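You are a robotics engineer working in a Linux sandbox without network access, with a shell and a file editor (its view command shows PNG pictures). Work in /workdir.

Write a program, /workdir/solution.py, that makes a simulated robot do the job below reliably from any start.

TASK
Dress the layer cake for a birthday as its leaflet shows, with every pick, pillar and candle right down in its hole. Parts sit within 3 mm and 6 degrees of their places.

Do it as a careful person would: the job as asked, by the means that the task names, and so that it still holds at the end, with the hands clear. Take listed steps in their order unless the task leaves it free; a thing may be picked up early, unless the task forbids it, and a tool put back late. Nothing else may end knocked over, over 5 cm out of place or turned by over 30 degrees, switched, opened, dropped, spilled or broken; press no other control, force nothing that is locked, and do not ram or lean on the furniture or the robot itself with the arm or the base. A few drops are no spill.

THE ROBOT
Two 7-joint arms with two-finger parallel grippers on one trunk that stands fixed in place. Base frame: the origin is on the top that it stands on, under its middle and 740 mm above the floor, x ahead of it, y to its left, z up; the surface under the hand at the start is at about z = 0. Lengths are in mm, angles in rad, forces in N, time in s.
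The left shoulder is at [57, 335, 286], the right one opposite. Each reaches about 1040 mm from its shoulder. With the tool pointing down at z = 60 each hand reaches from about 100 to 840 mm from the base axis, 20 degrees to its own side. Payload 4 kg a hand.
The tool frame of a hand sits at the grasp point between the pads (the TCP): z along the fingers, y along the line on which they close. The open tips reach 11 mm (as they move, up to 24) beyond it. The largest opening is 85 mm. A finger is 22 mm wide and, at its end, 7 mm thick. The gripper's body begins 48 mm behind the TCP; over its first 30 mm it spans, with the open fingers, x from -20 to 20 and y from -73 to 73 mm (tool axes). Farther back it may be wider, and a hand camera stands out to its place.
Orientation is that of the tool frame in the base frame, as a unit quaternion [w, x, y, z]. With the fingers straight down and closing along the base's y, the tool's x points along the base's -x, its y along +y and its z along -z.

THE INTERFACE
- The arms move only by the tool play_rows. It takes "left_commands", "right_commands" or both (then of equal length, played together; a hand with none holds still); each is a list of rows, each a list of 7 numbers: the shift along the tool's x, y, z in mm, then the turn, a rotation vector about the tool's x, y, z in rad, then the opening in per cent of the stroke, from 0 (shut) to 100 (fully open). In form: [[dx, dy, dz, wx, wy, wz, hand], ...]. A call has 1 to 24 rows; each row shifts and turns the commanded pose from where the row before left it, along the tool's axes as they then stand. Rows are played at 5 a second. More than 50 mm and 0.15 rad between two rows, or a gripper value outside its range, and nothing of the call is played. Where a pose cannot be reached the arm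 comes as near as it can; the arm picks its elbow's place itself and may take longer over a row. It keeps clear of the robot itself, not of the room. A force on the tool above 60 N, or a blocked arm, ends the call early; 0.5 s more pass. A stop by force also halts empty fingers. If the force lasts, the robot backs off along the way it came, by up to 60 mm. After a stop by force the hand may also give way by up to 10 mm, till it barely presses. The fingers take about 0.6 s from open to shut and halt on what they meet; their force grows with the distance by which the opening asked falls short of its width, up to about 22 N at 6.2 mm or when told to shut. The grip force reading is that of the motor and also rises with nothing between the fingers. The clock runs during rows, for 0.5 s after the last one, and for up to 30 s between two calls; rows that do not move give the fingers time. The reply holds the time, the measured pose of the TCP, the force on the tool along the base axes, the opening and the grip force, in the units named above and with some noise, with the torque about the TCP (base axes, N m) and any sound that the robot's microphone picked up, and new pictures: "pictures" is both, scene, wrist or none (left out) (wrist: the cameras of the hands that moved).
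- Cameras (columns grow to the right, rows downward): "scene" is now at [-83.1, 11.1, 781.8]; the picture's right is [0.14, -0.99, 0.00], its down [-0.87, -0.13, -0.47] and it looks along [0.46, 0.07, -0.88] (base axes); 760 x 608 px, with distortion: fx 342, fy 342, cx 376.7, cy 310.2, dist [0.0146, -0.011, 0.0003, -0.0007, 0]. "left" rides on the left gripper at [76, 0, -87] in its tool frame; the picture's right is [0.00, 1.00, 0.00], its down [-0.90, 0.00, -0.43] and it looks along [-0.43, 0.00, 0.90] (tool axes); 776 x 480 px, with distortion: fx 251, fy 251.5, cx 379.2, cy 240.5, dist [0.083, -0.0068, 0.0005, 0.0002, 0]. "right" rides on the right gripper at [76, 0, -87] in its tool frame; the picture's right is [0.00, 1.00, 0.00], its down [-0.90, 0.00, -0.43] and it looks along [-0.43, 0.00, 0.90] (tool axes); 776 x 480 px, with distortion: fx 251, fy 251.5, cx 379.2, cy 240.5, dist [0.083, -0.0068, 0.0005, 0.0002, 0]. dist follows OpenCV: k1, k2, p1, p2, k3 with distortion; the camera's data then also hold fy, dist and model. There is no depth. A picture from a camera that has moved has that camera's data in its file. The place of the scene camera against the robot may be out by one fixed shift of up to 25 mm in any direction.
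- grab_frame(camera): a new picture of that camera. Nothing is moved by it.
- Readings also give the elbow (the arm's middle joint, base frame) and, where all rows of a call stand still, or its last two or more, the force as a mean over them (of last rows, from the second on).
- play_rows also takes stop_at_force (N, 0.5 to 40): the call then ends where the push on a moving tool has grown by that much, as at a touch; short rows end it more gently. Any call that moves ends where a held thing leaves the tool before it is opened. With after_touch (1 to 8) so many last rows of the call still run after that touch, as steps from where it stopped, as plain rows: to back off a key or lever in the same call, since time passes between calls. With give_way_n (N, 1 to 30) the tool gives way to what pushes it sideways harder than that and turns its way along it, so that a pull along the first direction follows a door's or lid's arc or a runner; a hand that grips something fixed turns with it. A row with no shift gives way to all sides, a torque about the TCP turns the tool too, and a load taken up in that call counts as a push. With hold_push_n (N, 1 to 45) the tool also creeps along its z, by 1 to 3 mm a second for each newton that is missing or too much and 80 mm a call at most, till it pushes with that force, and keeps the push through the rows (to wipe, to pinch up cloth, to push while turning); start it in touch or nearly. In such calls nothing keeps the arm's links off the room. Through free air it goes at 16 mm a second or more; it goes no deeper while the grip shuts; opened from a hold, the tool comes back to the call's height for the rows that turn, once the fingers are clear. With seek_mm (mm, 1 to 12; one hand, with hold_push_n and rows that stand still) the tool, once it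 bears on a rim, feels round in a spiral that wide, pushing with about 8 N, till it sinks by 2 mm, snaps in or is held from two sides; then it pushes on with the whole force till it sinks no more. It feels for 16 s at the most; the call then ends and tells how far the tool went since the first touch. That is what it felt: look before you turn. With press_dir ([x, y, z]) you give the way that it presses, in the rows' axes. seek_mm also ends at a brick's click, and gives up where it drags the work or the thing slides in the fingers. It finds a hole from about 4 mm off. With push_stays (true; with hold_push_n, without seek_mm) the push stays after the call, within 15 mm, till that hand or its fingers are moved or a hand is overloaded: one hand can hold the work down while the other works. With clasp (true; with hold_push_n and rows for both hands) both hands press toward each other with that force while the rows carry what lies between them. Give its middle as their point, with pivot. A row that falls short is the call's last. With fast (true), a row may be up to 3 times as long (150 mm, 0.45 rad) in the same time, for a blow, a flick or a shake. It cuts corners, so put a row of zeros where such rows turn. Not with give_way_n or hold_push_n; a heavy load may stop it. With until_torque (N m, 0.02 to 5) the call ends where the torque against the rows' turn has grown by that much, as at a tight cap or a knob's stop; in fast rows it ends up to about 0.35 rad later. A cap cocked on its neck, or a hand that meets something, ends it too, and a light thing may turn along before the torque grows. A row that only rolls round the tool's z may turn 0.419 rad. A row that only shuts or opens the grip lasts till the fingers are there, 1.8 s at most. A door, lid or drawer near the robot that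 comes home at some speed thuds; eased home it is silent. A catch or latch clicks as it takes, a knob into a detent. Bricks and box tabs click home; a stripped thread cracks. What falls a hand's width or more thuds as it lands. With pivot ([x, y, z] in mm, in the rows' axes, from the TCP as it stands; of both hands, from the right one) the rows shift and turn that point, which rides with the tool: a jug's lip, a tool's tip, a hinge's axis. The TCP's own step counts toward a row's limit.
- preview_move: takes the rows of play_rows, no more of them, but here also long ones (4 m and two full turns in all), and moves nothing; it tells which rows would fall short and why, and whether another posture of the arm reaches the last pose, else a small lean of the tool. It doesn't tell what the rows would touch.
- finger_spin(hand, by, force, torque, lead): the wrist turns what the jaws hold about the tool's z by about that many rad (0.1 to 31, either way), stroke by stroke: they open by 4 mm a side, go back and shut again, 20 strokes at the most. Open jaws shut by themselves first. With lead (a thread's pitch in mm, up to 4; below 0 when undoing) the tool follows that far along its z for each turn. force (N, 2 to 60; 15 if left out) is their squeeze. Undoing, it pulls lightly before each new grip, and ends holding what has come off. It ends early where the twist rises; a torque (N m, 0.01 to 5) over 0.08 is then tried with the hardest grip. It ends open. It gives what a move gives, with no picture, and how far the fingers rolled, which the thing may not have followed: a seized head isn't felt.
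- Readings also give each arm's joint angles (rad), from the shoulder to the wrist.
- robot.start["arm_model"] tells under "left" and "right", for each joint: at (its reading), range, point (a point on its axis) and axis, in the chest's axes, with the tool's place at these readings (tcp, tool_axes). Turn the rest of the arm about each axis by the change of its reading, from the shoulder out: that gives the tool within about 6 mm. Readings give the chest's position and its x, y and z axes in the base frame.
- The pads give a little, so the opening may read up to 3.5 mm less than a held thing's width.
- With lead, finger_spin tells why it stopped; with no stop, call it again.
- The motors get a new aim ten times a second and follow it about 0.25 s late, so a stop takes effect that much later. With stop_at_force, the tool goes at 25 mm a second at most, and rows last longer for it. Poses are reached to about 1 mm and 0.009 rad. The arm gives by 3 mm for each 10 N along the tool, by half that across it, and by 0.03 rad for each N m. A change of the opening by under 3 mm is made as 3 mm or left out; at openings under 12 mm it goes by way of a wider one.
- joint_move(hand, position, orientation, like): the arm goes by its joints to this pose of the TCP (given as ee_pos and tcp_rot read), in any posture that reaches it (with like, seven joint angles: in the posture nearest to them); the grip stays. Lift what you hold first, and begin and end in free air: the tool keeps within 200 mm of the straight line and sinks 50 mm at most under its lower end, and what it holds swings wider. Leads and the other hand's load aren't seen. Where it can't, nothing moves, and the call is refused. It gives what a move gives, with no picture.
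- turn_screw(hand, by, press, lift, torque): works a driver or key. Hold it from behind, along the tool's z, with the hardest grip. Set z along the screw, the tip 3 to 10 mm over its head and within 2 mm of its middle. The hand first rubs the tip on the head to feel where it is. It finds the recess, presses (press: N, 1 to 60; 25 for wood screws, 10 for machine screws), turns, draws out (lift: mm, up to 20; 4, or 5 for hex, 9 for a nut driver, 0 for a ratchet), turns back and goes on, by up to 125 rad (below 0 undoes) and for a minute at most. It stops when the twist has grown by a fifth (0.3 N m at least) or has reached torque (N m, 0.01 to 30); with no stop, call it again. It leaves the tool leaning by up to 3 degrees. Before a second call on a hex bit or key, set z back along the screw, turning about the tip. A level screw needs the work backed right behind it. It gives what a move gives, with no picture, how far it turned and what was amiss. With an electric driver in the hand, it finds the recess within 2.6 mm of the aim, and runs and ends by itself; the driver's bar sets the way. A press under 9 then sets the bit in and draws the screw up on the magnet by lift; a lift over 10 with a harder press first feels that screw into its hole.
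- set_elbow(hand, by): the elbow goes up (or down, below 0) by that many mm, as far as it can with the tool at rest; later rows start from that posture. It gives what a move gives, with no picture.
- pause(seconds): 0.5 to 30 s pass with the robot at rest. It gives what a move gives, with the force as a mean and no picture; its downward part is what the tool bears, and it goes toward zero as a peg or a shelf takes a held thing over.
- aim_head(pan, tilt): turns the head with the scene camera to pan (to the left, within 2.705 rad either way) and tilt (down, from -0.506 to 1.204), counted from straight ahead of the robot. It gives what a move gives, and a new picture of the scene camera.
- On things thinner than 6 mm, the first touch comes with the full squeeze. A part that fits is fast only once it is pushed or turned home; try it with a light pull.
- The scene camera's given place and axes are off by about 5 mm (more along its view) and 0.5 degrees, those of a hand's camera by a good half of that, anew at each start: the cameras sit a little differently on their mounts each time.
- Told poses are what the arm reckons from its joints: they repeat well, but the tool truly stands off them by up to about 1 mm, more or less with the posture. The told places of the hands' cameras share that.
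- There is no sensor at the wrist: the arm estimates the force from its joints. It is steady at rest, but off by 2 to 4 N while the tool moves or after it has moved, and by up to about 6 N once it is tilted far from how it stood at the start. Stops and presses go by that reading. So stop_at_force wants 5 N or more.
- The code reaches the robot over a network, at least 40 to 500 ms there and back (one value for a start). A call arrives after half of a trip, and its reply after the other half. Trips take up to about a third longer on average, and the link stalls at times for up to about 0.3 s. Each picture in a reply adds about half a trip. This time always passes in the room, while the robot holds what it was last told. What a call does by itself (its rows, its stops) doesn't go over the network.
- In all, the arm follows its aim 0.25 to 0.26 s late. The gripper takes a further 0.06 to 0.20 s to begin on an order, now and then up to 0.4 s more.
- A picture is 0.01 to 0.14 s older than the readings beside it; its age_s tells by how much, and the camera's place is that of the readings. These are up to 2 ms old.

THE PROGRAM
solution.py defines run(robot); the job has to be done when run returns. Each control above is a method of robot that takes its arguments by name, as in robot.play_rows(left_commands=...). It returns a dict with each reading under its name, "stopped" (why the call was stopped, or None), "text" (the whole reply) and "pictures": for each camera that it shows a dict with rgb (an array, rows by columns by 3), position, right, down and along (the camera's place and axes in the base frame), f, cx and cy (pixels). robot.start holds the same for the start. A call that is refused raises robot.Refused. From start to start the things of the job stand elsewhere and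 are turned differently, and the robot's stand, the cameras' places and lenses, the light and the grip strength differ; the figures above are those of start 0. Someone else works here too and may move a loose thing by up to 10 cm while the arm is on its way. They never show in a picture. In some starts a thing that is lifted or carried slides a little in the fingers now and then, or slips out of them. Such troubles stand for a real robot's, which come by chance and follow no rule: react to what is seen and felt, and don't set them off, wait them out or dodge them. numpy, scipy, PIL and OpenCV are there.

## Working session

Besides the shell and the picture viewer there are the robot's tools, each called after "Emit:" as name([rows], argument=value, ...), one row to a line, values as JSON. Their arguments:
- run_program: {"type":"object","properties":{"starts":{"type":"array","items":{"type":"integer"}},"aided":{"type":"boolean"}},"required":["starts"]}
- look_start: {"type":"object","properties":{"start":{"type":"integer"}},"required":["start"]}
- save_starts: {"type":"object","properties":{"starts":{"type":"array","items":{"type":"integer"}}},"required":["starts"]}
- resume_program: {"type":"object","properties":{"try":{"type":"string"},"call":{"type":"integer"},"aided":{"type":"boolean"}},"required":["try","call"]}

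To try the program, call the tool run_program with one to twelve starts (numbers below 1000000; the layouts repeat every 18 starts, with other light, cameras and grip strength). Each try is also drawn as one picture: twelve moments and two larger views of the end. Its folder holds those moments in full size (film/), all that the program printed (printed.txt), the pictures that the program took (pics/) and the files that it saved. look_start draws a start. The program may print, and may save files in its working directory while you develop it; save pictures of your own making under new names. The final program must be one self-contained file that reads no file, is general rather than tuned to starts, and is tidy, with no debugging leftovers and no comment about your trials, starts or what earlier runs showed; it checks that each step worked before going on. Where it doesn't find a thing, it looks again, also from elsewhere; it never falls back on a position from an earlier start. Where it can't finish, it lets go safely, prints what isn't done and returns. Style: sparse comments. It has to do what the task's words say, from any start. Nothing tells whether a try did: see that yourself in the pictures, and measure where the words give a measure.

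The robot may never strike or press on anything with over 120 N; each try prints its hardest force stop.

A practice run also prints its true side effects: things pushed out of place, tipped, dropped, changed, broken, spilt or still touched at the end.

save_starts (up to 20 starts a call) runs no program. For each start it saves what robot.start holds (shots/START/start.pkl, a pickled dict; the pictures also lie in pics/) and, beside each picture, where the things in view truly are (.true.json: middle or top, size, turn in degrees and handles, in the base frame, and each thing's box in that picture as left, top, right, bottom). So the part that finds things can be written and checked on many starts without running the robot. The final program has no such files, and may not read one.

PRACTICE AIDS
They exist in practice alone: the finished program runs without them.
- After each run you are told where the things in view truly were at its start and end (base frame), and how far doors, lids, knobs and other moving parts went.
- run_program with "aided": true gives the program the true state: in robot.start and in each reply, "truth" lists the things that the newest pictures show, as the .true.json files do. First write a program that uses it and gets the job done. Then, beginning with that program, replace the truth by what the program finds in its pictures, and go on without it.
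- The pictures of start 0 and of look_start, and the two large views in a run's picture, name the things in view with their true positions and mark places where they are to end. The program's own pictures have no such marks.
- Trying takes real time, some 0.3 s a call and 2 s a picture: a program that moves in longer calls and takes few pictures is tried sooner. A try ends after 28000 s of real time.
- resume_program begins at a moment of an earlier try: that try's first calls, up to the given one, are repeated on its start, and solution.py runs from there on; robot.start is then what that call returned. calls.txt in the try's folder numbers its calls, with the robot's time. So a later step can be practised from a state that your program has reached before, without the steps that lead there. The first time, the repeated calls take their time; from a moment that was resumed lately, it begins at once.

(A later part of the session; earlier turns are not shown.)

```bash
cd /workdir && wc -l src/*.py && cat src/a_math.py src/d_view.py
```

```text
   112 src/a_math.py
   135 src/b_kin.py
   180 src/c_things.py
   445 src/d_view.py
   284 src/e_arm.py
   211 src/f_plan.py
   390 src/g_survey.py
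   408 src/h_job.py
  2165 total
"""Dresses the layer cake: bees, pillars, plate, hexagon cakes, hive, holders, candles.

Lengths are in mm and angles in rad. A pose is a 4 x 4 matrix in the base frame.
"""
import collections
import contextlib
import functools
import itertools

import cv2
import numpy as np
from scipy import ndimage
from scipy.optimize import least_squares
from scipy.spatial.transform import Rotation

X, Y, Z = np.eye(3)
inv = np.linalg.inv
rad = np.radians


class Trouble(Exception):
    """A step did not work; it may be tried again."""


class NoWay(Trouble):
    """A move was not begun, since no safe way was found."""


# ---------------------------------------------------------------- geometry

def norm(v):
    return np.sqrt(np.einsum("...i,...i", v, v))


def unit(v):
    return v / np.maximum(norm(v), 1e-9)[..., None]


def stack(*columns):
    return np.stack(np.broadcast_arrays(*columns), -1).astype(float)


def combos(*axes):
    return [a.ravel() for a in np.meshgrid(*axes, indexing="ij")]


def shift(v):
    v = np.asarray(v, float)
    pose = np.zeros(v.shape[:-1] + (4, 4)) + np.eye(4)
    pose[..., :3, 3] = v
    return pose


def turn(axis, angle):
    i, j = {"x": (1, 2), "y": (2, 0), "z": (0, 1)}[axis]
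    pose = np.zeros(np.shape(angle) + (4, 4)) + np.eye(4)
    pose[..., i, i] = pose[..., j, j] = np.cos(angle)
    pose[..., j, i] = np.sin(angle)
    pose[..., i, j] = -pose[..., j, i]
    return pose


def frame(origin, z, x):
    origin, z, x = np.broadcast_arrays(origin, unit(np.asarray(z, float)), x)
    x = unit(x - z * np.sum(x * z, -1, keepdims=True))
    pose = shift(origin)
    pose[..., :3, :3] = np.stack([x, np.cross(z, x), z], -1)
    return pose


def upright(x, y, z, yaw):
    return shift(stack(x, y, z)) @ turn("z", yaw)


def heading(angle):
    return stack(np.cos(angle), np.sin(angle), 0)


def yaw_of(pose):
    return np.arctan2(pose[..., 1, 0], pose[..., 0, 0])


def wrap(angle, period=2 * np.pi):
    return (angle + period / 2) % period - period / 2


def apply(pose, points):
    return points @ np.swapaxes(pose[..., :3, :3], -1, -2) + pose[..., None, :3, 3]


def twist(step):
    """The pose of a shift and a rotation vector."""
    pose = shift(step[..., :3])
    pose[..., :3, :3] = Rotation.from_rotvec(step[..., 3:]).as_matrix()
    return pose


def untwist(pose):
    return np.concatenate([pose[..., :3, 3], Rotation.from_matrix(pose[..., :3, :3]).as_rotvec()], -1)


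def line(start, end, step=40.0):
    """Poses on the straight way from start to end, without start."""
    change = untwist(inv(start) @ end)
    count = int(max(norm(change[:3]) / step, norm(change[3:]) / min(0.13, step / 150))) + 1
    return start @ twist(change * np.arange(1, count + 1)[:, None] / count)


def polyline(poses, step=40.0):
    return np.concatenate([line(a, b, step) for a, b in zip(poses, poses[1:])])


# ---------------------------------------------------------------- pictures

def ramp(value, low, high):
    return np.clip((value - low) / (high - low), 0, 1)


def chroma(rgb):
    logs = np.log(rgb + 12)
    return logs[..., 0] - logs[..., 1], logs[..., 1] - logs[..., 2]


def lookup(image, pixels):
    flat = pixels.reshape(-1, 2).astype(np.float32)
    padded = np.resize(flat, (len(flat) // 1000 + 1, 1000, 2))
    values = cv2.remap(image, padded, None, cv2.INTER_LINEAR, borderMode=cv2.BORDER_REPLICATE)
    return values.reshape((-1,) + image.shape[2:])[:len(flat)].reshape(pixels.shape[:-1] + image.shape[2:])


class Camera:
    """What has been learnt about a camera: how it sits on its mount, and its colour cast."""

    def __init__(self, name):
        self.name, self.mount, self.gain = name, np.eye(4), None
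        self.doubt = 15.0 if name == "scene" else 3.0


class View:
    def __init__(self, camera, picture, arms):
        self.camera, self.raw = camera, picture["rgb"]
        self.told = frame(np.array(picture["position"], float), picture["along"], np.array(picture["right"], float))
        self.focal = np.array([picture["f"], picture.get("fy", picture["f"])])
        self.middle = np.array([picture["cx"], picture["cy"]])
        self.lens = np.array(picture.get("dist", np.zeros(5)), float)
        self.size = np.array(self.raw.shape[1::-1])
        self.tools = {arm.name: arm.pose for arm in arms}
        self.robot = np.vstack([np.vstack([place_balls(arm.pose, hand_balls(round(arm.width))),
                                           limb_balls(arm.q, arm.side)]) for arm in arms])
        self.robot = self.robot[norm(self.robot[:, :3] - self.eye) > self.robot[:, 3] + 6]
        if camera.gain is None:
            camera.gain = self.grey_balance()

    @property
    def pose(self):
        return self.told @ self.camera.mount

    @property
    def eye(self):
        return self.pose[:3, 3]

    def local(self, points):
        pose = self.pose
        return (points - pose[:3, 3]) @ pose[:3, :3]

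    def project(self, points):
        return self.pixels(self.local(points))

    def pixels(self, local):
        depth = np.maximum(local[..., 2], 1.0)
        x, y = local[..., 0] / depth, local[..., 1] / depth
        k1, k2, p1, p2, k3 = self.lens
        square = np.minimum(x * x + y * y, 6)
        radial = 1 + square * (k1 + square * (k2 + square * k3))
        return stack(x * radial + 2 * p1 * x * y + p2 * (square + 2 * x * x),
                     y * radial + 2 * p2 * x * y + p1 * (square + 2 * y * y)) * self.focal + self.middle

    def scale(self, points):
        """Pixels to the mm."""
        return self.focal[0] / norm(points - self.eye)

    def frames(self, pixels):
        return (np.abs(pixels - self.size / 2) < self.size / 2 - 5).all(-1)

    def shows(self, points, things):
        """Which points are in the picture with neither the robot nor one of the things in front."""
        ray, far = unit(points - self.eye), norm(points - self.eye)
        centres = self.robot[:, :3] - self.eye
        along = np.clip(ray @ centres.T, 0, far[:, None] - 3)
        miss = (centres ** 2).sum(1) - 2 * along * (ray @ centres.T) + along ** 2
        seen = self.frames(self.project(points)) & (miss > (self.robot[:, 3] + 0.5) ** 2).all(1)
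        back = np.minimum(2.5 + np.geomspace(2, 420, 26) - 2, far[seen, None] - 130).clip(2.5)
        probes = points[seen, None] - ray[seen, None] * back[..., None]
        seen[seen] = (distance(probes, things, far=1.0) > 0).all(1)
        return seen

    def grey_balance(self):
        """Gains that make the table's top grey; it is what most of the picture shows around the robot."""
        pixels = self.project(stack(*combos(np.arange(0, 520, 8), np.arange(-500, 500, 8)), 0))
        colours = lookup(cv2.blur(self.raw, (3, 3)), pixels[self.frames(pixels)]).astype(float)
        colours = colours[colours.max(1) > 60]
        hues = stack(*chroma(colours))
        crowd = (norm(hues[::20, None] - hues) < 0.025).sum(1) * (norm(hues[::20]) < 0.28)
        grey = colours[norm(hues - hues[::20][crowd.argmax()]) < 0.04].mean(0)
        return (grey.mean() / grey).astype(np.float32)

    @property
    @functools.lru_cache(maxsize=6)
    def rgb(self):
        return cv2.GaussianBlur(self.raw * self.camera.gain, (0, 0), 0.7)

    def colour(self, name):
        """How much each pixel has a colour, from 0 to 1."""
        return self.colours[name] / np.float32(255)

    def colours(self):
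        red, yellow = chroma(self.rgb)
        green, blue = self.rgb[..., 1], self.rgb[..., 2]
        scale = self.focal[0] / max(self.eye[2], 150)

        def bump(image, operation, size):
            kernel = np.ones((int(size * scale) | 1,) * 2, np.uint8)
            return cv2.morphologyEx(np.log(image + 12), operation, kernel)

        grey = ramp(yellow, 0.22, 0.15) * ramp(red, 0.28, 0.18) * ramp(red, -0.2, -0.1)
        stripes = ramp(bump(green, cv2.MORPH_BLACKHAT, 9), 0.08, 0.3)
        golden = ramp(yellow, 0.3, 0.55) * ramp(red, 0.42, 0.3) * ramp(yellow - 2 * red, -0.05, 0.15)
        level = np.log(cv2.medianBlur(np.where(grey > 0.5, blue, np.median(blue[grey > 0.5])).clip(0, 255).astype(np.uint8),
                                      min(int(45 * scale), 99) | 1) + 12.0).astype(np.float32)
        maps = {"tan": ramp(yellow, 0.16, 0.23) * ramp(yellow, 0.9, 0.7) * ramp(red, 0, 0.04) * ramp(red, 0.52, 0.44),
                "orange": ramp(yellow, 0.53, 0.75) * ramp(red, 0.12, 0.21),
                "bee": ramp(cv2.GaussianBlur(golden, (0, 0), 1.8 * scale), 0.1, 0.45)
                * ramp(cv2.GaussianBlur(stripes, (0, 0), 2.5 * scale), 0.03, 0.2),
                "golden": golden,
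                "white": grey * ramp(np.log(self.rgb[..., 0] + 12) - level, 0.03, 0.16),
                "blue": ramp(red, -0.1, -0.3),
                "line": stripes,
                "paper": ramp(red + yellow, 0.04, 0.09) * ramp(red + yellow, 0.3, 0.2),
                "table": ramp(red + yellow, 0.09, 0.04) * ramp(green, 40, 70)}
        return {name: (255 * image).astype(np.uint8) for name, image in maps.items()}

    def cover(self, things, margin=2.0):
        """Where the picture shows neither the robot nor one of the things."""
        free = np.zeros(self.raw.shape[:2], np.uint8)
        free[4:-4, 4:-4] = 1
        sphere = np.vstack([ring(np.sin(a), np.cos(a), 8) for a in (-1.1, -0.4, 0.4, 1.1)])
        groups = [apply(t.pose, s.skin)[None] for t in things for s in t.kind.solids if s.half.max() < 500]
        for shapes in map(self.local, groups + [self.robot[:, None, :3] + sphere * (self.robot[:, None, 3:] + 1)]):
            ahead, pixels = shapes[..., 2] > 10, self.pixels(shapes).clip(-3e4, 3e4).round().astype(np.int32)
            for i in np.flatnonzero((ahead & (norm(shapes[..., :2]) < 2.5 * shapes[..., 2])).any(1)):
                cv2.fillConvexPoly(free, cv2.convexHull(pixels[i, ahead[i]]), 0)
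        size = int(2 * margin * self.focal[0] / max(self.eye[2], 150)) | 1
        return cv2.erode(free, np.ones((size, size), np.uint8)).astype(np.float32)


# ---------------------------------------------------------------- fitting a thing to pictures

# The mix of red, green and blue in which each colour is brighter than what lies around it.
CONTRAST = {"white": (0.1, 0.2, 0.7), "dark": (-0.4, -0.4, -0.2), "tan": (0.5, 0, -0.7), "orange": (0.4, 0, -0.8),
            "bee": (0, -0.1, -0.9), "blue": (-0.9, -0.1, 0.1), "paper": (0.8, 0.2, -0.3), "line": (-0.5, -0.5, 0)}
RIM_COLOURS = list(CONTRAST)


def facing(a, b, c):
    return unit(np.cross(b - a, c - a))


def outline(kind, pose, view, things):
    """The visible points on a thing's outline: own frame, normals in the picture, colours."""
    eye = apply(inv(pose), view.eye[None])[0]
    marks = [(points, colour) for points, colour in kind.marks if unit(eye - points[0]) @ facing(*points[:3]) > 0.35]
    rims = []
    for points, colour in [*kind.hulls, *marks]:
        local = view.local(apply(pose, points))
        if local[:, 2].min() < 15:
            return np.zeros((0, 3)), np.zeros((0, 2)), np.zeros(0, int)
        flat = local[:, :2] / local[:, 2:] * view.focal
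        order = cv2.convexHull(flat.astype(np.float32), returnPoints=False)[:, 0]
        order = np.append(order, order[0])
        along = np.diff(flat[order], axis=0)
        rims.append((points[order], flat[order], unit(along[:, ::-1] * [1, -1]), np.cumsum(np.r_[0, norm(along)]), colour))
    found = []
    for index, (points, flat, _, length, colour) in enumerate(rims):
        count = int(np.clip(length[-1] / 2.5, 8, 110))
        at = np.interp((np.arange(count) + 0.5) * length[-1] / count, length, np.arange(len(length)))
        side, part = at.astype(int), (at % 1)[:, None]
        here = flat[side] + part * (flat[side + 1] - flat[side])
        keep = np.full(count, colour is not None)
        for other, (_, rim, normals, _, tint) in enumerate(rims[:len(kind.hulls)]):
            if other != index and (index < len(kind.hulls) or tint is None):
                keep &= (here @ normals.T - (rim[:-1] * normals).sum(1)).max(1) > 0.7
        step = (points[side + 1] - points[side])[keep]
        found.append((points[side][keep] + part[keep] * step, unit(step),
                      np.full(keep.sum(), RIM_COLOURS.index(colour or "white"))))
    points, steps, colours = map(np.concatenate, zip(*found))
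    seen = view.shows(apply(pose, points), things)
    points, steps = points[seen], steps[seen]
    along = view.project(apply(pose, points + 0.2 * steps)) - view.project(apply(pose, points))
    return points, unit(along[:, ::-1] * [1, -1]), colours[seen]


def find_edges(view, pixels, normals, colours, span):
    """How far along its normal each point's edge lies, in pixels, and how clear it is, from 0 to 1."""
    offsets = np.arange(-span - 2, span + 2.1, 0.5)
    profile = lookup(view.rgb, pixels[:, None] + normals[:, None] * offsets[:, None])
    own = (profile * np.array(list(CONTRAST.values()))[colours, None]).sum(-1)
    response = np.maximum(own[:, 2:-4] - own[:, 4:-2], 0.3 * norm(profile[:, 2:-4] - profile[:, 4:-2]))
    lines = colours == RIM_COLOURS.index("line")
    response[lines] = (own[:, 3:-3] - (own[:, :-6] + own[:, 6:]) / 2)[lines].clip(0)
    offsets, rows = offsets[3:-3], np.arange(len(pixels))
    before, here, after = response[:, :-2], response[:, 1:-1], response[:, 2:]
    peaks = np.where((here >= before) & (here > after), here, 0)
    best = (np.sqrt(peaks) * np.exp(-(offsets[1:-1] / span) ** 2)).argmax(1)
    before, here, after = before[rows, best], here[rows, best], after[rows, best]
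    offset = offsets[best + 1] + 0.25 * ((after - before) / np.maximum(2 * here - before - after, 1e-3)).clip(-1, 1)
    strength = (peaks[rows, best] / (0.035 * (profile.mean((1, 2)) + 25))) ** 2
    return offset, strength / (1 + strength)


def fit(kind, pose, views, things, doubt, carriers=None, exact=1, spans=(5, 4, 3, 2, 1.2, 0.8)):
    """Moves a pose till the outline lies on the edges in the views.

    doubt holds how far each of the pose's shifts and turns may be off. With carriers, one for each view,
    the pose counts from these. The first views, as many as exact says, count as true; the others may slip.
    Returns the pose, the share of the outline that is matched, and how many points that rests on."""
    middle = shift(kind.centre)
    prior = pose @ middle
    carriers = carriers or [np.eye(4)] * len(views)
    slips = np.zeros((len(views), 3))
    slip_doubt = np.repeat([0.1 if i < exact else view.camera.doubt for i, view in enumerate(views)], 3)
    stiffness = np.diag(1 / np.concatenate([doubt, slip_doubt]) ** 2)
    axes = np.kron(np.eye(2), pose[:3, :3])
    stiffness[:6, :6] = axes.T @ stiffness[:6, :6] @ axes
    matched = count = 0
    for span in spans:
        square = stiffness.copy()
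        force = -stiffness @ np.concatenate([untwist(inv(prior) @ pose @ middle), slips.ravel()])
        matched = count = 0
        for i, view in enumerate(views):
            world = shift(slips[i]) @ carriers[i] @ pose
            points, normals, colours = outline(kind, world, view, things)
            if len(points) < 6:
                continue
            places = apply(world, points)
            pixels = view.project(places)
            scale = view.scale(places.mean(0))
            reach = max(span * scale, 1.5)
            offset, clear = find_edges(view, pixels, normals, colours, reach)
            slope = np.einsum("knp,np->nk", view.project(places + 0.1 * np.eye(3)[:, None]) - pixels, normals) / 0.1
            own = slope @ world[:3, :3]
            jacobian = np.zeros((len(points), len(square)))
            jacobian[:, :3], jacobian[:, 3:6] = own, np.cross(points - kind.centre, own)
            jacobian[:, 6 + 3 * i:9 + 3 * i] = slope
            weight = clear / (1 + (offset / (0.4 * reach)) ** 2) / (0.5 + 0.3 * reach) ** 2
            square += jacobian.T @ (jacobian * weight[:, None])
            force += jacobian.T @ (weight * offset)
            matched += (clear * np.exp(-(offset / (0.7 + 0.35 * scale)) ** 2)).sum()
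            count += len(points)
        step = np.linalg.solve(square, force)
        pose = pose @ middle @ twist(step[:6]) @ inv(middle)
        slips += step[6:].reshape(-1, 3)
    return pose, matched / max(count, 1), count


def standing(doubt, turning=0.3):
    return np.array([doubt, doubt, 0.05, 0.001, 0.001, turning])


def loose(doubt, turning):
    return np.array([doubt] * 3 + [turning] * 3)


def dots_of(kind, pose):
    """A bee that stands shows its wings, while its spike is hidden or in the shade."""
    return STANDING_BEE_DOTS if kind is BEE and pose[2, 2] > 0.9 else kind.dots


def agreement(kind, pose, view, things):
    """How well the colours in a view speak for a pose, from -1 to 1, and the share that it shows."""
    vote = shown = 0
    for points, colour, weight in dots_of(kind, pose):
        points = apply(pose, points)
        seen = view.shows(points, things)
        vote += weight * (seen * (2 * lookup(view.colour(colour), view.project(points)) - 1)).mean()
        shown += abs(weight) * seen.mean()
    return vote / (shown + 0.05), shown / sum(abs(weight) for _, _, weight in dots_of(kind, pose))


class Evidence:
    """What some views tell about the places that the known things above a level leave free."""

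    def __init__(self, views, things, level=0):
        self.views, self.free = views, [view.cover([thing for thing in things if thing.centre[2] > level]) for view in views]

    def sharpness(self, points):
        """For each view, the pixels to the mm with which it shows each point."""
        sharp = []
        for view, free in zip(self.views, self.free):
            local = view.local(points)
            steep = ramp(unit(view.eye - points)[..., 2], 0.3, 0.75)
            sharp.append(lookup(free, view.pixels(local)) * view.scale(points) * steep * (local[..., 2] > 20))
        return np.array(sharp)

    def vote(self, dots, poses, most=99):
        """How well the colours speak for each of the poses."""
        middles = poses[:, :3, 3]
        weights = self.sharpness(np.vstack([apply(poses[::len(poses) // 20 + 1], d[0]).reshape(-1, 3) for d in dots])).mean(1)
        total, trust = np.zeros(len(middles)), 1e-6
        for i in np.argsort(-weights)[:most]:
            view = self.views[i]
            for points, colour, weight in dots:
                signed = (2 * view.colour(colour) - 1) * self.free[i]
                total += weights[i] * weight * lookup(signed, view.project(apply(poses, points))).mean(1)
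            trust += weights[i]
        return total / trust / sum(abs(d[2]) for d in dots)

    def share(self, colour, level, floor):
        """A map of how much of a colour shows at some height over a floor."""
        points = floor.points * [1, 1, 0] + level * Z
        weights = self.sharpness(points) ** 2
        total = sum(w * lookup(view.colour(colour), view.project(points)) for w, view in zip(weights, self.views))
        return floor.picture(total / (weights.sum(0) + 0.02))

    def spots(self, colour, radius, level, floor):
        """The middles and strengths of the patches of a colour, best first."""
        share = cv2.GaussianBlur(self.share(colour, level, floor), (0, 0), 0.6 * radius / floor.step)
        peaks = (share == ndimage.maximum_filter(share, int(2 * radius / floor.step) + 1))[floor.inside]
        share = share[floor.inside]
        peaks = np.flatnonzero(peaks & (share > 0.13))
        return [(floor.points[i] * [1, 1, 0] + level * Z, share[i]) for i in peaks[np.argsort(-share[peaks])]]


class Floor:
    """A grid over a level surface on which things may lie."""
    step = 3.0

    def __init__(self, level, holds):
        cells = stack(*np.meshgrid(np.arange(-260, 760, self.step), np.arange(-720, 720, self.step)), level)
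        self.level, self.inside = level, holds(cells)
        self.points = cells[self.inside]

    def picture(self, values):
        image = np.zeros(self.inside.shape, np.float32)
        image[self.inside] = values
        return image


# For each kind: the colour, radius and own place of the patch by which it is spotted, how far off that may be,
# and the ways in which it can rest, the usual ones first: tilt, roll and the height of the patch.
SPOTTING = {
    PLATE: ("orange", 70, PLATE_TOP, 21, [(0, 0, PLATE_TOP)]),
    BIG_RACK: ("tan", 65, BIG_RACK_TOP, 36, [(0, 0, BIG_RACK_TOP)]),
    SMALL_RACK: ("tan", 42, SMALL_RACK_TOP, 36, [(0, 0, SMALL_RACK_TOP)]),
    HEXAGON: ("tan", 24, HEX_TOP, 12, [(0, 0, HEX_TOP)]),
    HIVE: ("orange", 14, 18, 6, [(0, 0, 18), (95, 0, 15.3)]),
    BEE: ("bee", 9, 39, 6, [(90, 90, 8), (79, 90, 8.5), (135, 90, 8), (180, 0, 8), (70, 0, 14.3), (90, 0, 14), (0, 0, 11)]),
    PILLAR: ("white", 10, 55, 30, [(91.4, 0, 10.6)]),
    HOLDER: ("white", 7, 25, 6, [(90, 0, 7.6), (180, 0, 8)]),
    CANDLE: ("blue", 6, 25, 18, [(90, 0, 4)]),
}


def resting_poses(kind, level):
    """For each way in which a thing can rest on a surface, its poses with its spotted patch above the origin."""
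    _, _, spot, _, rests = SPOTTING[kind]
    for tilt, roll, up in rests:
        period = 360 if tilt % 180 else 360 / (kind.symmetry or 360)
        lying = shift((level + up) * Z) @ turn("y", rad(tilt)) @ turn("z", rad(roll)) @ shift(-spot * Z)
        if lying[2, 3] > -2:
            yield turn("z", rad(np.arange(0, period, min(15, 350 / kind.radius)))) @ lying


def merit_of(match, vote, count):
    """How sure a pose is by its outline and its colours; colour alone is not enough."""
    return min((match + vote) / 2, 1.3 * match) * count / (count + 15)


def identify(kind, place, level, evidence, things, guesses=()):
    """The merit and the best pose of a kind of thing at a spotted patch."""
    def judge(pose, doubt, rarity):
        pose, match, count = fit(kind, pose, views, things, doubt)
        return merit_of(match, evidence.vote(dots_of(kind, pose), pose[None], 3)[0], count) - rarity, pose

    _, radius, spot, window, rests = SPOTTING[kind]
    sharp = evidence.sharpness(place * [1, 1, 0] + ring(level + min(radius, spot), radius, 8)).mean(1)
    views = [evidence.views[i] for i in np.argsort(-sharp)[:4] if sharp[i] > 0.4 * sharp.max()]
    steps = np.linspace(-window, window, min(2 * window // 3 + 1, 13))
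    shifts = shift(grid(steps, steps, 0) + place * [1, 1, 0])[:, None]
    groups = [(shifts @ turns).reshape(-1, 4, 4) for turns in resting_poses(kind, level)]
    poses, ways = np.concatenate(groups), np.repeat(np.arange(len(groups)), [len(group) for group in groups])
    votes = np.concatenate([evidence.vote(dots_of(kind, group[0]), group, 3) for group in groups]) - 0.02 * ways
    found = [(0, None)] + [judge(pose, standing(4), -0.03) for pose in guesses]
    for _ in range(2 + len(rests)):
        best = votes.argmax()
        if votes[best] > 0.05:
            found.append(judge(poses[best], standing(4), 0.008 * ways[best]))
        votes[(ways == ways[best]) & (norm(poses[:, :3, 2] - poses[best, :3, 2]) < 0.5)] = -1
    found.sort(key=lambda pair: -pair[0])
    if kind in (BEE, HOLDER, PILLAR, CANDLE) and found[0][0] < 0.6:
        found += [judge(pose, np.array([4, 4, 2, 0.3, 0.3, 0.3]), 0.08) for _, pose in found[:3] if pose is not None]
    return max(found, key=lambda pair: pair[0])


def find_ring(view, centre, radius):
    """The pixel at the middle of the white ring round a hole near centre, or None."""
    steps = np.arange(-66, 67) / 3
    across = stack(*np.meshgrid(steps, steps), 0)
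    patch = lookup(view.rgb, view.project(centre + across)) @ np.float32([-0.3, 0, 1])
    trim = 66 - int(3 * radius + 6)
    far = norm(across[trim:-trim, trim:-trim])
    match = cv2.matchTemplate(patch, ((far < radius) & (far > radius - 3.3)).astype(np.float32), cv2.TM_CCOEFF_NORMED)
    _, quality, _, corner = cv2.minMaxLoc(match)
    centre = centre + np.append(np.subtract(corner, trim) / 3, 0)
    spokes = ring(0, 1, 48)
    for span in (2.5, 1.5):
        radii = radius + np.linspace(-span, span, 31)
        blue = lookup(view.rgb, view.project(centre + spokes[:, None] * radii[:, None]))[..., 2]
        fall = np.maximum(-np.gradient(blue, axis=1), 0) ** 3 + 1e-9
        edge = fall @ radii / fall.sum(1)
        circle = least_squares(lambda c: spokes[:, :2] @ c[:2] + c[2] - edge, [0, 0, radius], loss="soft_l1", f_scale=0.1)
        centre, radius = centre + np.append(circle.x[:2], 0), circle.x[2]
    return view.project(centre) if quality > 0.5 and np.abs(circle.fun).mean() < 0.25 else None


def rings_in(view, cake, things):
    """Pairs of a hole's place on the cake and the pixel where it shows."""
    pairs = []
    for holes, radius in ((PILLAR_HOLES, 10.4), (BEE_HOLES, 6.4)):
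        for hole, centre in zip(holes, apply(cake, holes)):
            if unit(view.eye - centre)[2] > 0.55 and view.shows(centre + ring(0, radius + 3, 8), things).all():
                pixel = find_ring(view, centre, radius)
                if pixel is not None:
                    pairs.append((hole, pixel))
    return pairs


def calibrate(camera, views, cake, things, doubt):
    """Finds how a camera sits, and with it the cake; doubt is that of both. Returns the cake's pose."""
    for _ in range(2):
        sights = [(view, *map(np.array, zip(*pairs))) for view in views if (pairs := rings_in(view, cake, things))]
        if sum(len(holes) for _, holes, _ in sights) < 3 * len(views):
            raise Trouble(f"the {camera.name} camera does not show the cake's holes")

        def misfit(change):
            camera.mount = twist(change[:6])
            errors = [(view.project(apply(cake @ twist(change[6:]), holes)) - pixels).ravel() / 0.3
                      for view, holes, pixels in sights]
            return np.concatenate(errors + [change / doubt])

        change = least_squares(misfit, np.zeros(12), x_scale=doubt, loss="soft_l1").x
        if np.percentile(np.abs(misfit(change)[:-12]), 85) > 5:
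            raise Trouble(f"the pictures of the {camera.name} camera don't agree")
        cake = cake @ twist(change[6:])
    return cake
```

```bash
cd /workdir && cat src/g_survey.py
```

```text
# ---------------------------------------------------------------- knowing the table

COUNTS = {PLATE: 1, BIG_RACK: 1, SMALL_RACK: 1, HEXAGON: 3, HIVE: 1, BEE: 6, PILLAR: 3, HOLDER: 3, CANDLE: 3}
RACK_SEATS = {PILLAR: (BIG_RACK, grid((-52, 52), (-55, 0, 55), 7)),
              CANDLE: (SMALL_RACK, grid((-24, 24), (-50, 0, 50), 6))}
SURFACES = {CAKE: CAKE_TOP, PLATE: PLATE_TOP, BIG_RACK: BIG_RACK_TOP, SMALL_RACK: SMALL_RACK_TOP}
SURE = 0.65
# A sign of a thing: its colour at some place and, once that is judged, the merit of its best pose.
Lead = collections.namedtuple("Lead", "kind place strength merit pose level")


def stands_in(part, rack):
    return rack.kind is RACK_SEATS.get(part.kind, [None])[0] and distance(part.pose[:3, 3], [rack]) < -3


class Survey:
    def __init__(self, robot):
        self.robot = robot
        self.things = [Thing(TRUNK, np.eye(4)), Thing(HEAD, np.eye(4))]
        self.arms = [Arm(robot, name, self.things) for name in ("left", "right")]
        self.arms[0].other, self.arms[1].other = self.arms[::-1]
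        self.cameras = {name: Camera(name) for name in ("scene", "left", "right")}
        self.views = [View(camera, robot.start["pictures"][name], self.arms) for name, camera in self.cameras.items()]
        self.cake = self.leaflet = self.table = self.last_seen = None
        self.refuted, self.astray = [], set()

    def all(self, kind):
        return [thing for thing in self.things if thing.kind is kind]

    def around(self, *but):
        """The things that may hide others."""
        return [thing for thing in self.things if thing.kind is not HEAD and thing not in but]

    def add(self, kind, pose):
        self.things.append(Thing(kind, pose))
        return self.things[-1]

    def snap(self, *arms):
        reply = arms[0].call("play_rows", pictures="wrist", **{arm.name + "_commands": [arm.stay()] for arm in arms})
        views = [View(self.cameras[arm.name], reply["pictures"][arm.name], self.arms) for arm in arms]
        record(self, views, reply)  #dev
        return views

    def overview(self):
        reply = self.robot.grab_frame(camera="scene")
        view = View(self.cameras["scene"], reply["pictures"]["scene"], self.arms)
        record(self, [view], reply)  #dev
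        return view

    def clear_sight(self):
        """Gets the hands out of the scene camera's sight of the cake."""
        ends = [(-80, 0, 780), self.cake.centre + 250 * Z]
        for arm in self.arms:
            arm.make_way(np.vstack([balls_along(self.cake.centre, end, 110, 12) for end in ends]))

    def aim_camera(self, points, far, slant, arms=None, apart=(), but=(), roll=None):
        """Brings a free hand's camera to aim at the first point and show as many as may be of the others.

        It looks from about slant degrees off the vertical, and from elsewhere than the views in apart."""
        busy = [arm.bulk(arm.q) for arm in self.arms if arm.held]
        target = points[0]
        lean, bearing, reach = combos(rad(np.arange(4, 75, 13)), rad(np.arange(0, 360, 30)), far * np.array([1, 1.2, 1.45]))
        back = heading(bearing) * np.sin(lean)[:, None] + Z * np.cos(lean)[:, None]
        eyes = target + back * reach[:, None]
        rays = unit(eyes[:, None] - points)[:, :, None] * np.geomspace(4, 200, 18)[:, None]
        probes = points[:, None] + rays
        seen = (distance(probes, self.around(*but), far=3.0) > 1).all(-1)
        for balls in busy:
            seen &= ball_gap(np.insert(probes, 3, 0, -1), balls) > 0
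        cost = 1.5 * np.abs(lean - rad(slant)) + 3 * (reach / far - 1) + 3 * ~seen[:, 0]
        if busy:
            # White spikes show best against the cake.
            cost += 3 * (distance(points[:, None] - rays, [t for t in self.things if t.placed]).min(-1) > 0).mean(-1)
        for view in apart:
            cost += 4 * np.maximum((1.0 if busy else 0.6) - norm(back - unit(view.eye - target)), 0)
        rolls = rad(np.arange(0, 360, 30))
        cameras = frame(eyes[:, None], -back[:, None], heading(rolls)) @ turn("x", -0.36)
        x, y, z = np.moveaxis(apply(inv(cameras), points), -1, 0)
        cost = cost[:, None] + 5 - 5 * ((np.abs(x) < 1.1 * z) & (np.abs(y + 0.35 * z) < 0.45 * z) & seen[:, None]).mean(-1)
        if roll is not None:
            cost = cost + 2 * np.abs(wrap(rolls - roll))
        order = np.argsort(cost.ravel())[:1500]
        poses, cost = (cameras @ inv(CAMERA_IN_HAND)).reshape(-1, 4, 4)[order], cost.ravel()[order]
        options = []
        for arm in arms or [arm for arm in self.arms if not arm.held]:
            hand = arm.hand(poses)[:, ::3]
            free = (height(hand) > TRAVEL_HEIGHT - 10) & (room(hand, arm.obstacles()) > 20)
            for balls in busy:
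                free[free] = ball_gap(hand[free], np.vstack([balls[::2] + [0, 0, up, 0] for up in (-50, 0, 50, 100)])) > 30
            totals = cost[free] + 0.6 * arm.awkwardness(poses[free])
            options += [(total, arm, pose) for total, pose in zip(totals, poses[free]) if total < 25]
        failed = []
        for _, arm, pose in sorted(options, key=lambda option: option[0]):
            if len(failed) < 50 and sum(other is arm and norm(place - pose[:3, 3]) < 70 for other, place in failed) < 3:
                if arm.try_travel(pose[None], bool(busy)):
                    return arm
                failed.append((arm, pose[:3, 3]))
        raise NoWay("there is no place to look from")

    def look(self, points, far=200, slant=20, **options):
        return self.snap(self.aim_camera(points, far, slant, **options))[0]

    def find_cake(self, view):
        """The cake's pose as one view from above tells it, the height included."""
        things = [thing for thing in self.around() if thing.kind in (TRUNK, LEAFLET)]
        poses = upright(*combos(np.arange(100, 650, 10.0), np.arange(-450, 450, 10.0), 0, 0))
        pose = poses[Evidence([view], things).vote(CAKE.dots[:2], poses).argmax()]
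        doubt = np.array([20, 20, 20, 0.002, 0.002, 0.3])
        pose = fit(CAKE_SHAPE, pose, [view], things, doubt, spans=(12, 8, 6, 4, 3))[0]
        fits = [fit(CAKE, pose @ turn("z", yaw), [view], things, doubt / 4) for yaw in rad(np.arange(0, 120, 5.0))]
        return max(fits, key=lambda found: found[1] + len(rings_in(view, found[0], [])) / 9 * (found[1] > 0.45))[0]

    def find_leaflet(self, views):
        things = self.around(self.leaflet)
        yaw, ahead, aside = combos(rad(np.arange(-84, 85, 4.0)), np.arange(120, 420, 10.0), np.arange(-300, 301, 12.0))
        poses = shift(self.cake.pose[:3, 3]) @ turn("z", yaw) @ shift(stack(ahead, aside, 0))
        pose = poses[Evidence(views, things).vote(LEAFLET.dots, poses, 3).argmax()]
        return fit(LEAFLET, pose, views, things, standing(20), exact=0, spans=(16, 12, 8, 6, 4, 3))[0]

    def find_table(self, views):
        """The work place: the table's grey top from its near, right corner to the wall and the next place."""
        fixed = [self.things[0], self.leaflet]
        reach = Floor(0, lambda cells: (distance(cells + 12 * Z, fixed) > -6) & (norm(cells) < 850))
        grey = Evidence(views, self.around()).share("table", 0, reach) > 0.6
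        patches, _ = ndimage.label(ndimage.binary_opening(grey, iterations=4))
        wide = (patches > 0) & (np.bincount(patches.ravel())[patches] > 4000)
        axes = turn("z", yaw_of(self.leaflet.pose))
        corner = axes @ shift(np.percentile(apply(inv(axes), reach.points[wide[reach.inside]]), 0.5, axis=0))
        note("  table", corner[:3, 3], (inv(corner) @ self.cake.pose)[:3, 3])  #dev
        self.add(NEXT_PLACE, corner)
        work_place = [Thing(WORK_PLACE, corner)]
        return Floor(0, lambda cells: reach.inside & (distance(cells, work_place) < 0))

    def calibrate_hand(self, arm):
        views = []
        for far, slant, roll in ((220, 5, 0), (160, 30, 45), (170, 30, 90), (160, 17, 135), (170, 30, 180)):
            top = apply(self.cake.pose, np.vstack([CAKE_TOP * Z, BEE_HOLES]))
            views.append(self.look(top, far, slant, arms=[arm], apart=views, roll=rad(90 + roll * arm.side)))
            if len(views) == 1:
                steps = np.arange(-30, 31, 2.0)
                poses = self.cake.pose @ shift(grid(steps, steps, 0))
                pose = poses[Evidence(views, []).vote(CAKE.dots[:2], poses).argmax()]
                self.cake.pose = fit(CAKE_SHAPE, pose, views, [], standing(8, 0.001), spans=(8, 6, 4, 3))[0]
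        cake = max(self.cake.pose @ turn("z", rad([0, 60])), key=lambda pose: sum(len(rings_in(view, pose, [])) for view in views))
        doubt = np.r_[loose(4, 0.007), 20, 20, 0.3, 0.002, 0.002, 0.2]
        cake = calibrate(self.cameras[arm.name], views, cake, [], doubt)
        self.cake.pose = upright(cake[0, 3], cake[1, 3], 0, yaw_of(cake))
        self.cameras[arm.name].doubt = 1.0
        self.views += views

    def get_bearings(self):
        """Finds the cake, the leaflet and the table, and calibrates all cameras on the cake's holes."""
        def shift_camera(by):
            scene.camera.mount = shift(by @ scene.told[:3, :3]) @ scene.camera.mount

        scene = self.overview()
        self.things[2:], self.views = [], [scene]
        first = self.find_cake(scene)
        shift_camera(-first[2, 3] * Z)
        first[2, 3] = 0
        self.cake = self.add(CAKE, first)
        self.cake.placed = True
        self.leaflet = self.add(LEAFLET, self.find_leaflet([scene]) @ shift(-15 * X))
        for arm in self.arms:
            self.calibrate_hand(arm)
        shift_camera(self.cake.pose[:3, 3] - first[:3, 3])
        calibrate(scene.camera, [scene], self.cake.pose, [], np.r_[loose(25, 0.006), loose(0.01, 1e-4)])
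        scene.camera.doubt = 4.0
        self.clear_sight()
        self.views.append(self.overview())
        if self.track_cake(self.views[-1]):
            raise Trouble("the cake was moved while it was measured")
        self.leaflet.pose = self.find_leaflet(self.views)
        self.table = self.find_table(self.views)

    def track_cake(self, view):
        """Follows the cake, with all that is on it, if a view shows that it was moved; tells whether so."""
        def judge(pose):
            self.cake.move_to(pose)
            pose, match, count = fit(CAKE, pose, [view], self.around(self.cake), standing(5))
            return pose, match * count / (count + 30)

        old = self.cake.pose
        best = stayed = judge(old)
        if stayed[1] < 0.42:
            steps = np.arange(-120, 121, 5.0)
            poses = shift(grid(steps, steps, 0)) @ old
            pose = poses[Evidence([view], self.things[:1]).vote(CAKE.dots[:2], poses).argmax()]
            pose = fit(CAKE_SHAPE, pose, [view], self.things[:1], standing(10), spans=(8, 6, 4, 3))[0]
            best = max((judge(pose @ turn("z", yaw)) for yaw in rad(np.arange(-60, 60, 5.0))), key=lambda pair: pair[1])
        pose, match = best if best[1] > stayed[1] + 0.12 else stayed
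        change = untwist(inv(old) @ pose)
        moved = match > 0.33 and norm(change[:3]) > 8
        note("  cake %.2f %.2f" % (stayed[1], best[1]), change[:3], np.degrees(change[5]).round(1), "MOVED" * int(moved))  #dev
        self.cake.move_to(pose if moved else old)
        return moved

    def best_views(self, point, views, most=3):
        things = [thing for thing in self.around() if norm(thing.centre - point) > 12]
        near = point + np.vstack([np.eye(3), -np.eye(3)]) * 6
        sharp = np.array([view.shows(near, things).mean() * view.scale(point) for view in views])
        return [views[i] for i in np.argsort(-sharp)[:most] if sharp[i] > 0]

    def missing(self):
        return [kind for kind, count in COUNTS.items() if len(self.all(kind)) < count]

    def seated(self, kind):
        """The parts that may stand in their rack."""
        rack_kind, seats = RACK_SEATS[kind]
        for seat in [seat for stand in self.all(rack_kind) for seat in apply(stand.pose, seats)]:
            things = [thing for thing in self.around() if norm(thing.pose[:3, 3] - seat) > 10]
            views = self.best_views(seat + kind.centre, self.views)
            if views and len(things) == len(self.around()):
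                pose, match, count = fit(kind, shift(seat), views, things, standing(3, 0.01))
                vote = np.mean([agreement(kind, pose, view, things)[0] for view in views])
                yield Lead(kind, seat + kind.centre + 20 * Z, vote, merit_of(match, vote, count), pose, None)

    def resting(self, kind, support, fresh):
        """The things that may rest on a support, or else on the table; those in the fresh views are judged."""
        floor, things = self.table, self.rivals(kind)
        if support:
            floor = Floor(support.pose[2, 3] + SURFACES[support.kind], lambda cells: distance(cells - Z, [support]) < 6 * (kind is BEE))
        evidence = Evidence(self.views, things, floor.level)
        colour, radius, spot, _, rests = SPOTTING[kind]
        level = floor.level + (spot if rests[0][0] == 0 else min(radius, 9))
        found = []
        for place, strength in evidence.spots(colour, radius, level, floor)[:2 * COUNTS[kind] + 5]:
            sharp = evidence.sharpness(place + ring(0, radius / 2, 6)).mean(1)
            merit, pose = 0, None
            if sharp[-fresh:].max() > min(0.75, 9 / radius) and distance(place, found) > 1:
                merit, pose = identify(kind, place, floor.level, evidence, things)
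                if merit > 0 and norm(floor.points[:, :2] - Thing(kind, pose).centre[:2]).min() > 4:
                    merit = 0
                found += [Thing(kind, pose)] * int(merit > 0.55)
            yield Lead(kind, place, strength * (0.3 if sharp.max() > 1 else 1), merit, pose, floor.level)

    def rivals(self, kind):
        """The things whose room a new one can't have; a holder gives way, as it may be a pillar's end."""
        return [thing for thing in self.around() if kind is not PILLAR or thing.kind is not HOLDER]

    def clashes(self, thing):
        others = [other for other in self.rivals(thing.kind) if other is not thing]
        inside = distance(apply(thing.pose, thing.kind.balls[:, :3]), [t for t in others if t.kind not in SURFACES]) < -1
        return distance(np.array([thing.centre, thing.spot]), others).max() < 2 or inside.mean() > 0.25

    def find(self, anywhere, fresh):
        """Adds the unknown things that the last, fresh views show; returns the leads that want a closer look."""
        open_leads = []
        for tier in ((PLATE, BIG_RACK), (SMALL_RACK, HEXAGON, HIVE), (BEE,), (PILLAR,), (HOLDER, CANDLE)):
            leads = []
            for kind in [kind for kind in tier if kind in self.missing()]:
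                supports = [thing for thing in self.things if anywhere and kind in STEMS and thing.kind in SURFACES]
                leads += [lead for support in [None] + supports for lead in self.resting(kind, support, fresh)]
                leads += self.seated(kind) if kind in RACK_SEATS else []
            for lead in sorted(leads, key=lambda lead: -lead.merit):
                thing = Thing(lead.kind, lead.pose)
                doubts = sum(lead.kind is kind and norm(lead.place - place) < 25 for kind, place in self.refuted)
                if lead.merit > 0.2: note("  cand", lead.kind.name, round(lead.merit, 2), thing.centre.round(), lead.pose[2, 2].round(2))  #dev
                if lead.merit > 0.36 + 0.15 * doubts and lead.kind in self.missing() and not self.clashes(thing):
                    thing.level, thing.merit = lead.level, lead.merit
                    thing.views = self.best_views(thing.centre, self.views)
                    self.things.append(thing)
            open_leads += leads
            self.things[:] = [t for t in self.things if t.kind is not HOLDER or t.placed or not self.clashes(t)]
        return [lead for lead in open_leads
                if lead.kind in self.missing() and lead.strength > 0 and distance(lead.place, self.around()) > 0]

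    def explore(self, leads, tried):
        """Looks at the most promising place: one with a lead, or one that no view shows well."""
        points = self.table.points[::7] + 8 * Z
        points = points[distance(points, self.around()) > 5]
        weight = 1e-4 + np.exp(-(Evidence(self.views, self.around()).sharpness(points).max(0) / 0.45) ** 2)
        points = np.vstack([points] + [lead.place for lead in leads])
        weight = np.append(weight, [600 * (lead.strength + lead.merit) ** 2 + 3000 * ramp(lead.merit, 0.22, 0.3) for lead in leads])
        if self.last_seen is not None:
            weight *= 0.05 + 2 / (1 + (norm(points[:, :2] - self.last_seen[:2]) / 130) ** 3)
        known = np.array([thing.centre for thing in self.things if thing.kind in COUNTS or thing is self.cake])
        weight /= (1 + (norm(points[:, None] - known).min(1) / 220) ** 4) * (1 + (norm(points) / 620) ** 8)
        for place in tried:
            weight *= 0.15 + 0.85 * ramp(norm(points - place), 20, 80)
        points = points[self.arms[0].random.choice(len(points), 300, p=weight / weight.sum())]
        apart = norm(points[:, None] - points)
        best = ((apart < 130).sum(1) + (apart < 10).sum(1)).argmax()
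        tried.append(points[best])
        earlier = [view for view in self.views[-6:] if view.scale(points[best]) > 0.9]
        note("  explore", points[best].round(), [kind.name for kind in self.missing()])  #dev
        return self.look(np.vstack([points[best], points[apart[best] < 200][:40]]), 200, 10, apart=earlier)

    def search(self, kinds, looks, anywhere):
        """Looks round till all things of some kinds are known; tells whether they are."""
        tried, fresh = [], len(self.views)
        while True:
            leads = self.find(anywhere, fresh)
            if not set(kinds) & set(self.missing()) or len(tried) >= looks:
                return not set(kinds) & set(self.missing())
            with contextlib.suppress(NoWay):
                view = self.explore(leads, tried)
                scene = self.overview()
                if self.track_cake(scene):
                    self.views = []
                self.review(view)
                self.views += [scene, view] if len(tried) % 4 == 0 or not self.views else [view]
            fresh = 1

    def forget(self, thing, place):
        """Gives up a thing that may now be near some place, what stands in it, and the pictures that show where it was."""
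        for part in [part for part in self.things if part is thing or stands_in(part, thing)]:
            self.things.remove(part)
            self.astray.add(part.kind)
        self.last_seen, self.views = place, []

    def start_afresh(self):
        """Drops all that is believed about the loose things on the table."""
        self.things[:] = [t for t in self.things if t.kind not in COUNTS or t.placed or t.centre[2] > CAKE_TOP - 10]
        self.refuted, self.astray = [], set(COUNTS)

    def lose(self, thing):
        note("  lost", thing.kind.name, thing.centre)  #dev
        self.refuted.append((thing.kind, thing.centre))
        self.forget(thing, thing.centre)

    def has_outline(self, thing, view):
        """Whether a view shows a thing's outline, as it does also in the shade."""
        return fit(thing.kind, thing.pose, [view], self.around(thing), standing(2))[1] > 0.55 - 0.15 * (thing.kind not in STEMS)

    def review(self, view, *but):
        """Forgets the loose things that a view shows to be gone."""
        for thing in self.around(*but):
            if thing.kind in COUNTS and thing in self.things and not thing.placed and view.scale(thing.centre) > 0.7:
                vote, shown = agreement(thing.kind, thing.pose, view, self.around(thing))
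                least = -0.2 if any(weight < 0 for _, _, weight in thing.kind.dots) else -0.8
                if shown > 0.7 and vote < least and not self.has_outline(thing, view):
                    self.lose(thing)
                elif shown > 0.5 and thing.merit < SURE and not self.reconsider(thing, view):
                    self.forget(thing, thing.centre)

    def reconsider(self, thing, view):
        """Tries all the ways in which a part may lie, with one more view; tells whether it is there."""
        if thing.level is None or thing.kind not in STEMS:
            return True
        things = self.around(thing)
        unmoved = agreement(thing.kind, thing.pose, view, things)[0] > -0.3 or self.has_outline(thing, view)
        views = [view] + [other for other in thing.views if unmoved and other is not view][:3]
        merit, pose = identify(thing.kind, thing.spot, thing.level, Evidence(views, things, thing.level), things, [thing.pose])
        note("  anew", thing.kind.name, thing.centre.round(), "%.2f -> %.2f" % (thing.merit, merit), change(thing.pose, pose, thing.kind) if merit else "")  #dev
        if merit > 0.28:
            thing.pose, thing.merit, thing.views = pose, merit, self.best_views(thing.spot, views)
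        return merit > 0.28

    def refit(self, thing, views, doubt=4.0):
        """Fits a thing to fresh views; tells whether they bear it out."""
        kind, things = thing.kind, self.around(thing)
        doubt = standing(doubt, 0.004 if thing.placed else 0.3)
        pose, match, count = fit(kind, thing.pose, views, things, doubt)
        vote, shown = max((agreement(kind, pose, view, things) for view in views), key=lambda pair: pair[1])
        note("  refit", kind.name, "match %.2f n %d vote %.2f shown %.2f" % (match, count, vote, shown), change(thing.pose, pose, kind))  #dev
        if count < 20 or thing.placed and shown < 0.5 and match < 0.3:
            return vote > -0.3 or match > 0.55
        unmoved = norm(Thing(kind, pose).centre - thing.centre) < 5
        familiar = unmoved and match > 0.5 and any(view.scale(thing.centre) > 0.9 for view in thing.views)
        thing.merit = max((match + vote) / 2, familiar * (thing.merit - 0.03))
        if match < 0.3 or match < 0.45 and thing.merit < 0.2 and not thing.placed:
            return False
        thing.views = views + thing.views[:2] if unmoved and not thing.placed else views
        thing.move_to(fit(kind, pose, thing.views, things, doubt, spans=(2, 1.2, 0.8))[0])
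        return True

    def fit_grip(self, arm, views):
        """How a part sits in the hand, also after it has slid there, and how well the views bear that out."""
        kind, things = arm.held.kind, self.around(arm.held)
        grip = squared(kind, arm.grip, arm.width)
        pads = frame((finger_reach(arm.width) - 6) * Z, grip[:3, 2], np.cross(Y, grip[:3, 2]))
        carriers = [view.tools[arm.name] @ pads for view in views]
        doubt = np.array([2, 0.5, 2, 0.03, 0.08, 0.005 if has_flats(kind, arm.width) else 0.1])
        rolls = (0, -0.12, 0.12, -0.24, 0.24, -0.36, 0.36) if is_askew(kind, arm.width) else (0,)
        across, along, pitch, roll = combos((0, -5, 5), (0, -5, 5, -10), (0, -0.25, 0.25), rolls)
        oddness = (across != 0) * 1 + (along != 0) + (pitch != 0) + (roll != 0)
        slides = shift(stack(across, 0, along)) @ turn("y", pitch) @ turn("x", roll)
        found = (0, grip, 0)
        for i in np.argsort(oddness)[:36]:
            if found[0] > 0.68 - 0.05 * oddness[i]:
                break
            pose, match, count = fit(SQUEEZED_HEXAGON if kind is HEXAGON else kind, slides[i] @ inv(pads) @ grip,
                                     views, things, doubt, carriers, len(views))
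            if not i: first = match  #dev
            found = max(found, (match * count / (count + 5) - 0.03 * oddness[i], pads @ pose, count), key=lambda one: one[0])
        note("  grip", kind.name, "match %.2f (%.2f) n %d" % (found[0], first, found[2]), change(grip, found[1], kind), "w %.1f" % arm.width)  #dev
        return found[1], found[0]
```

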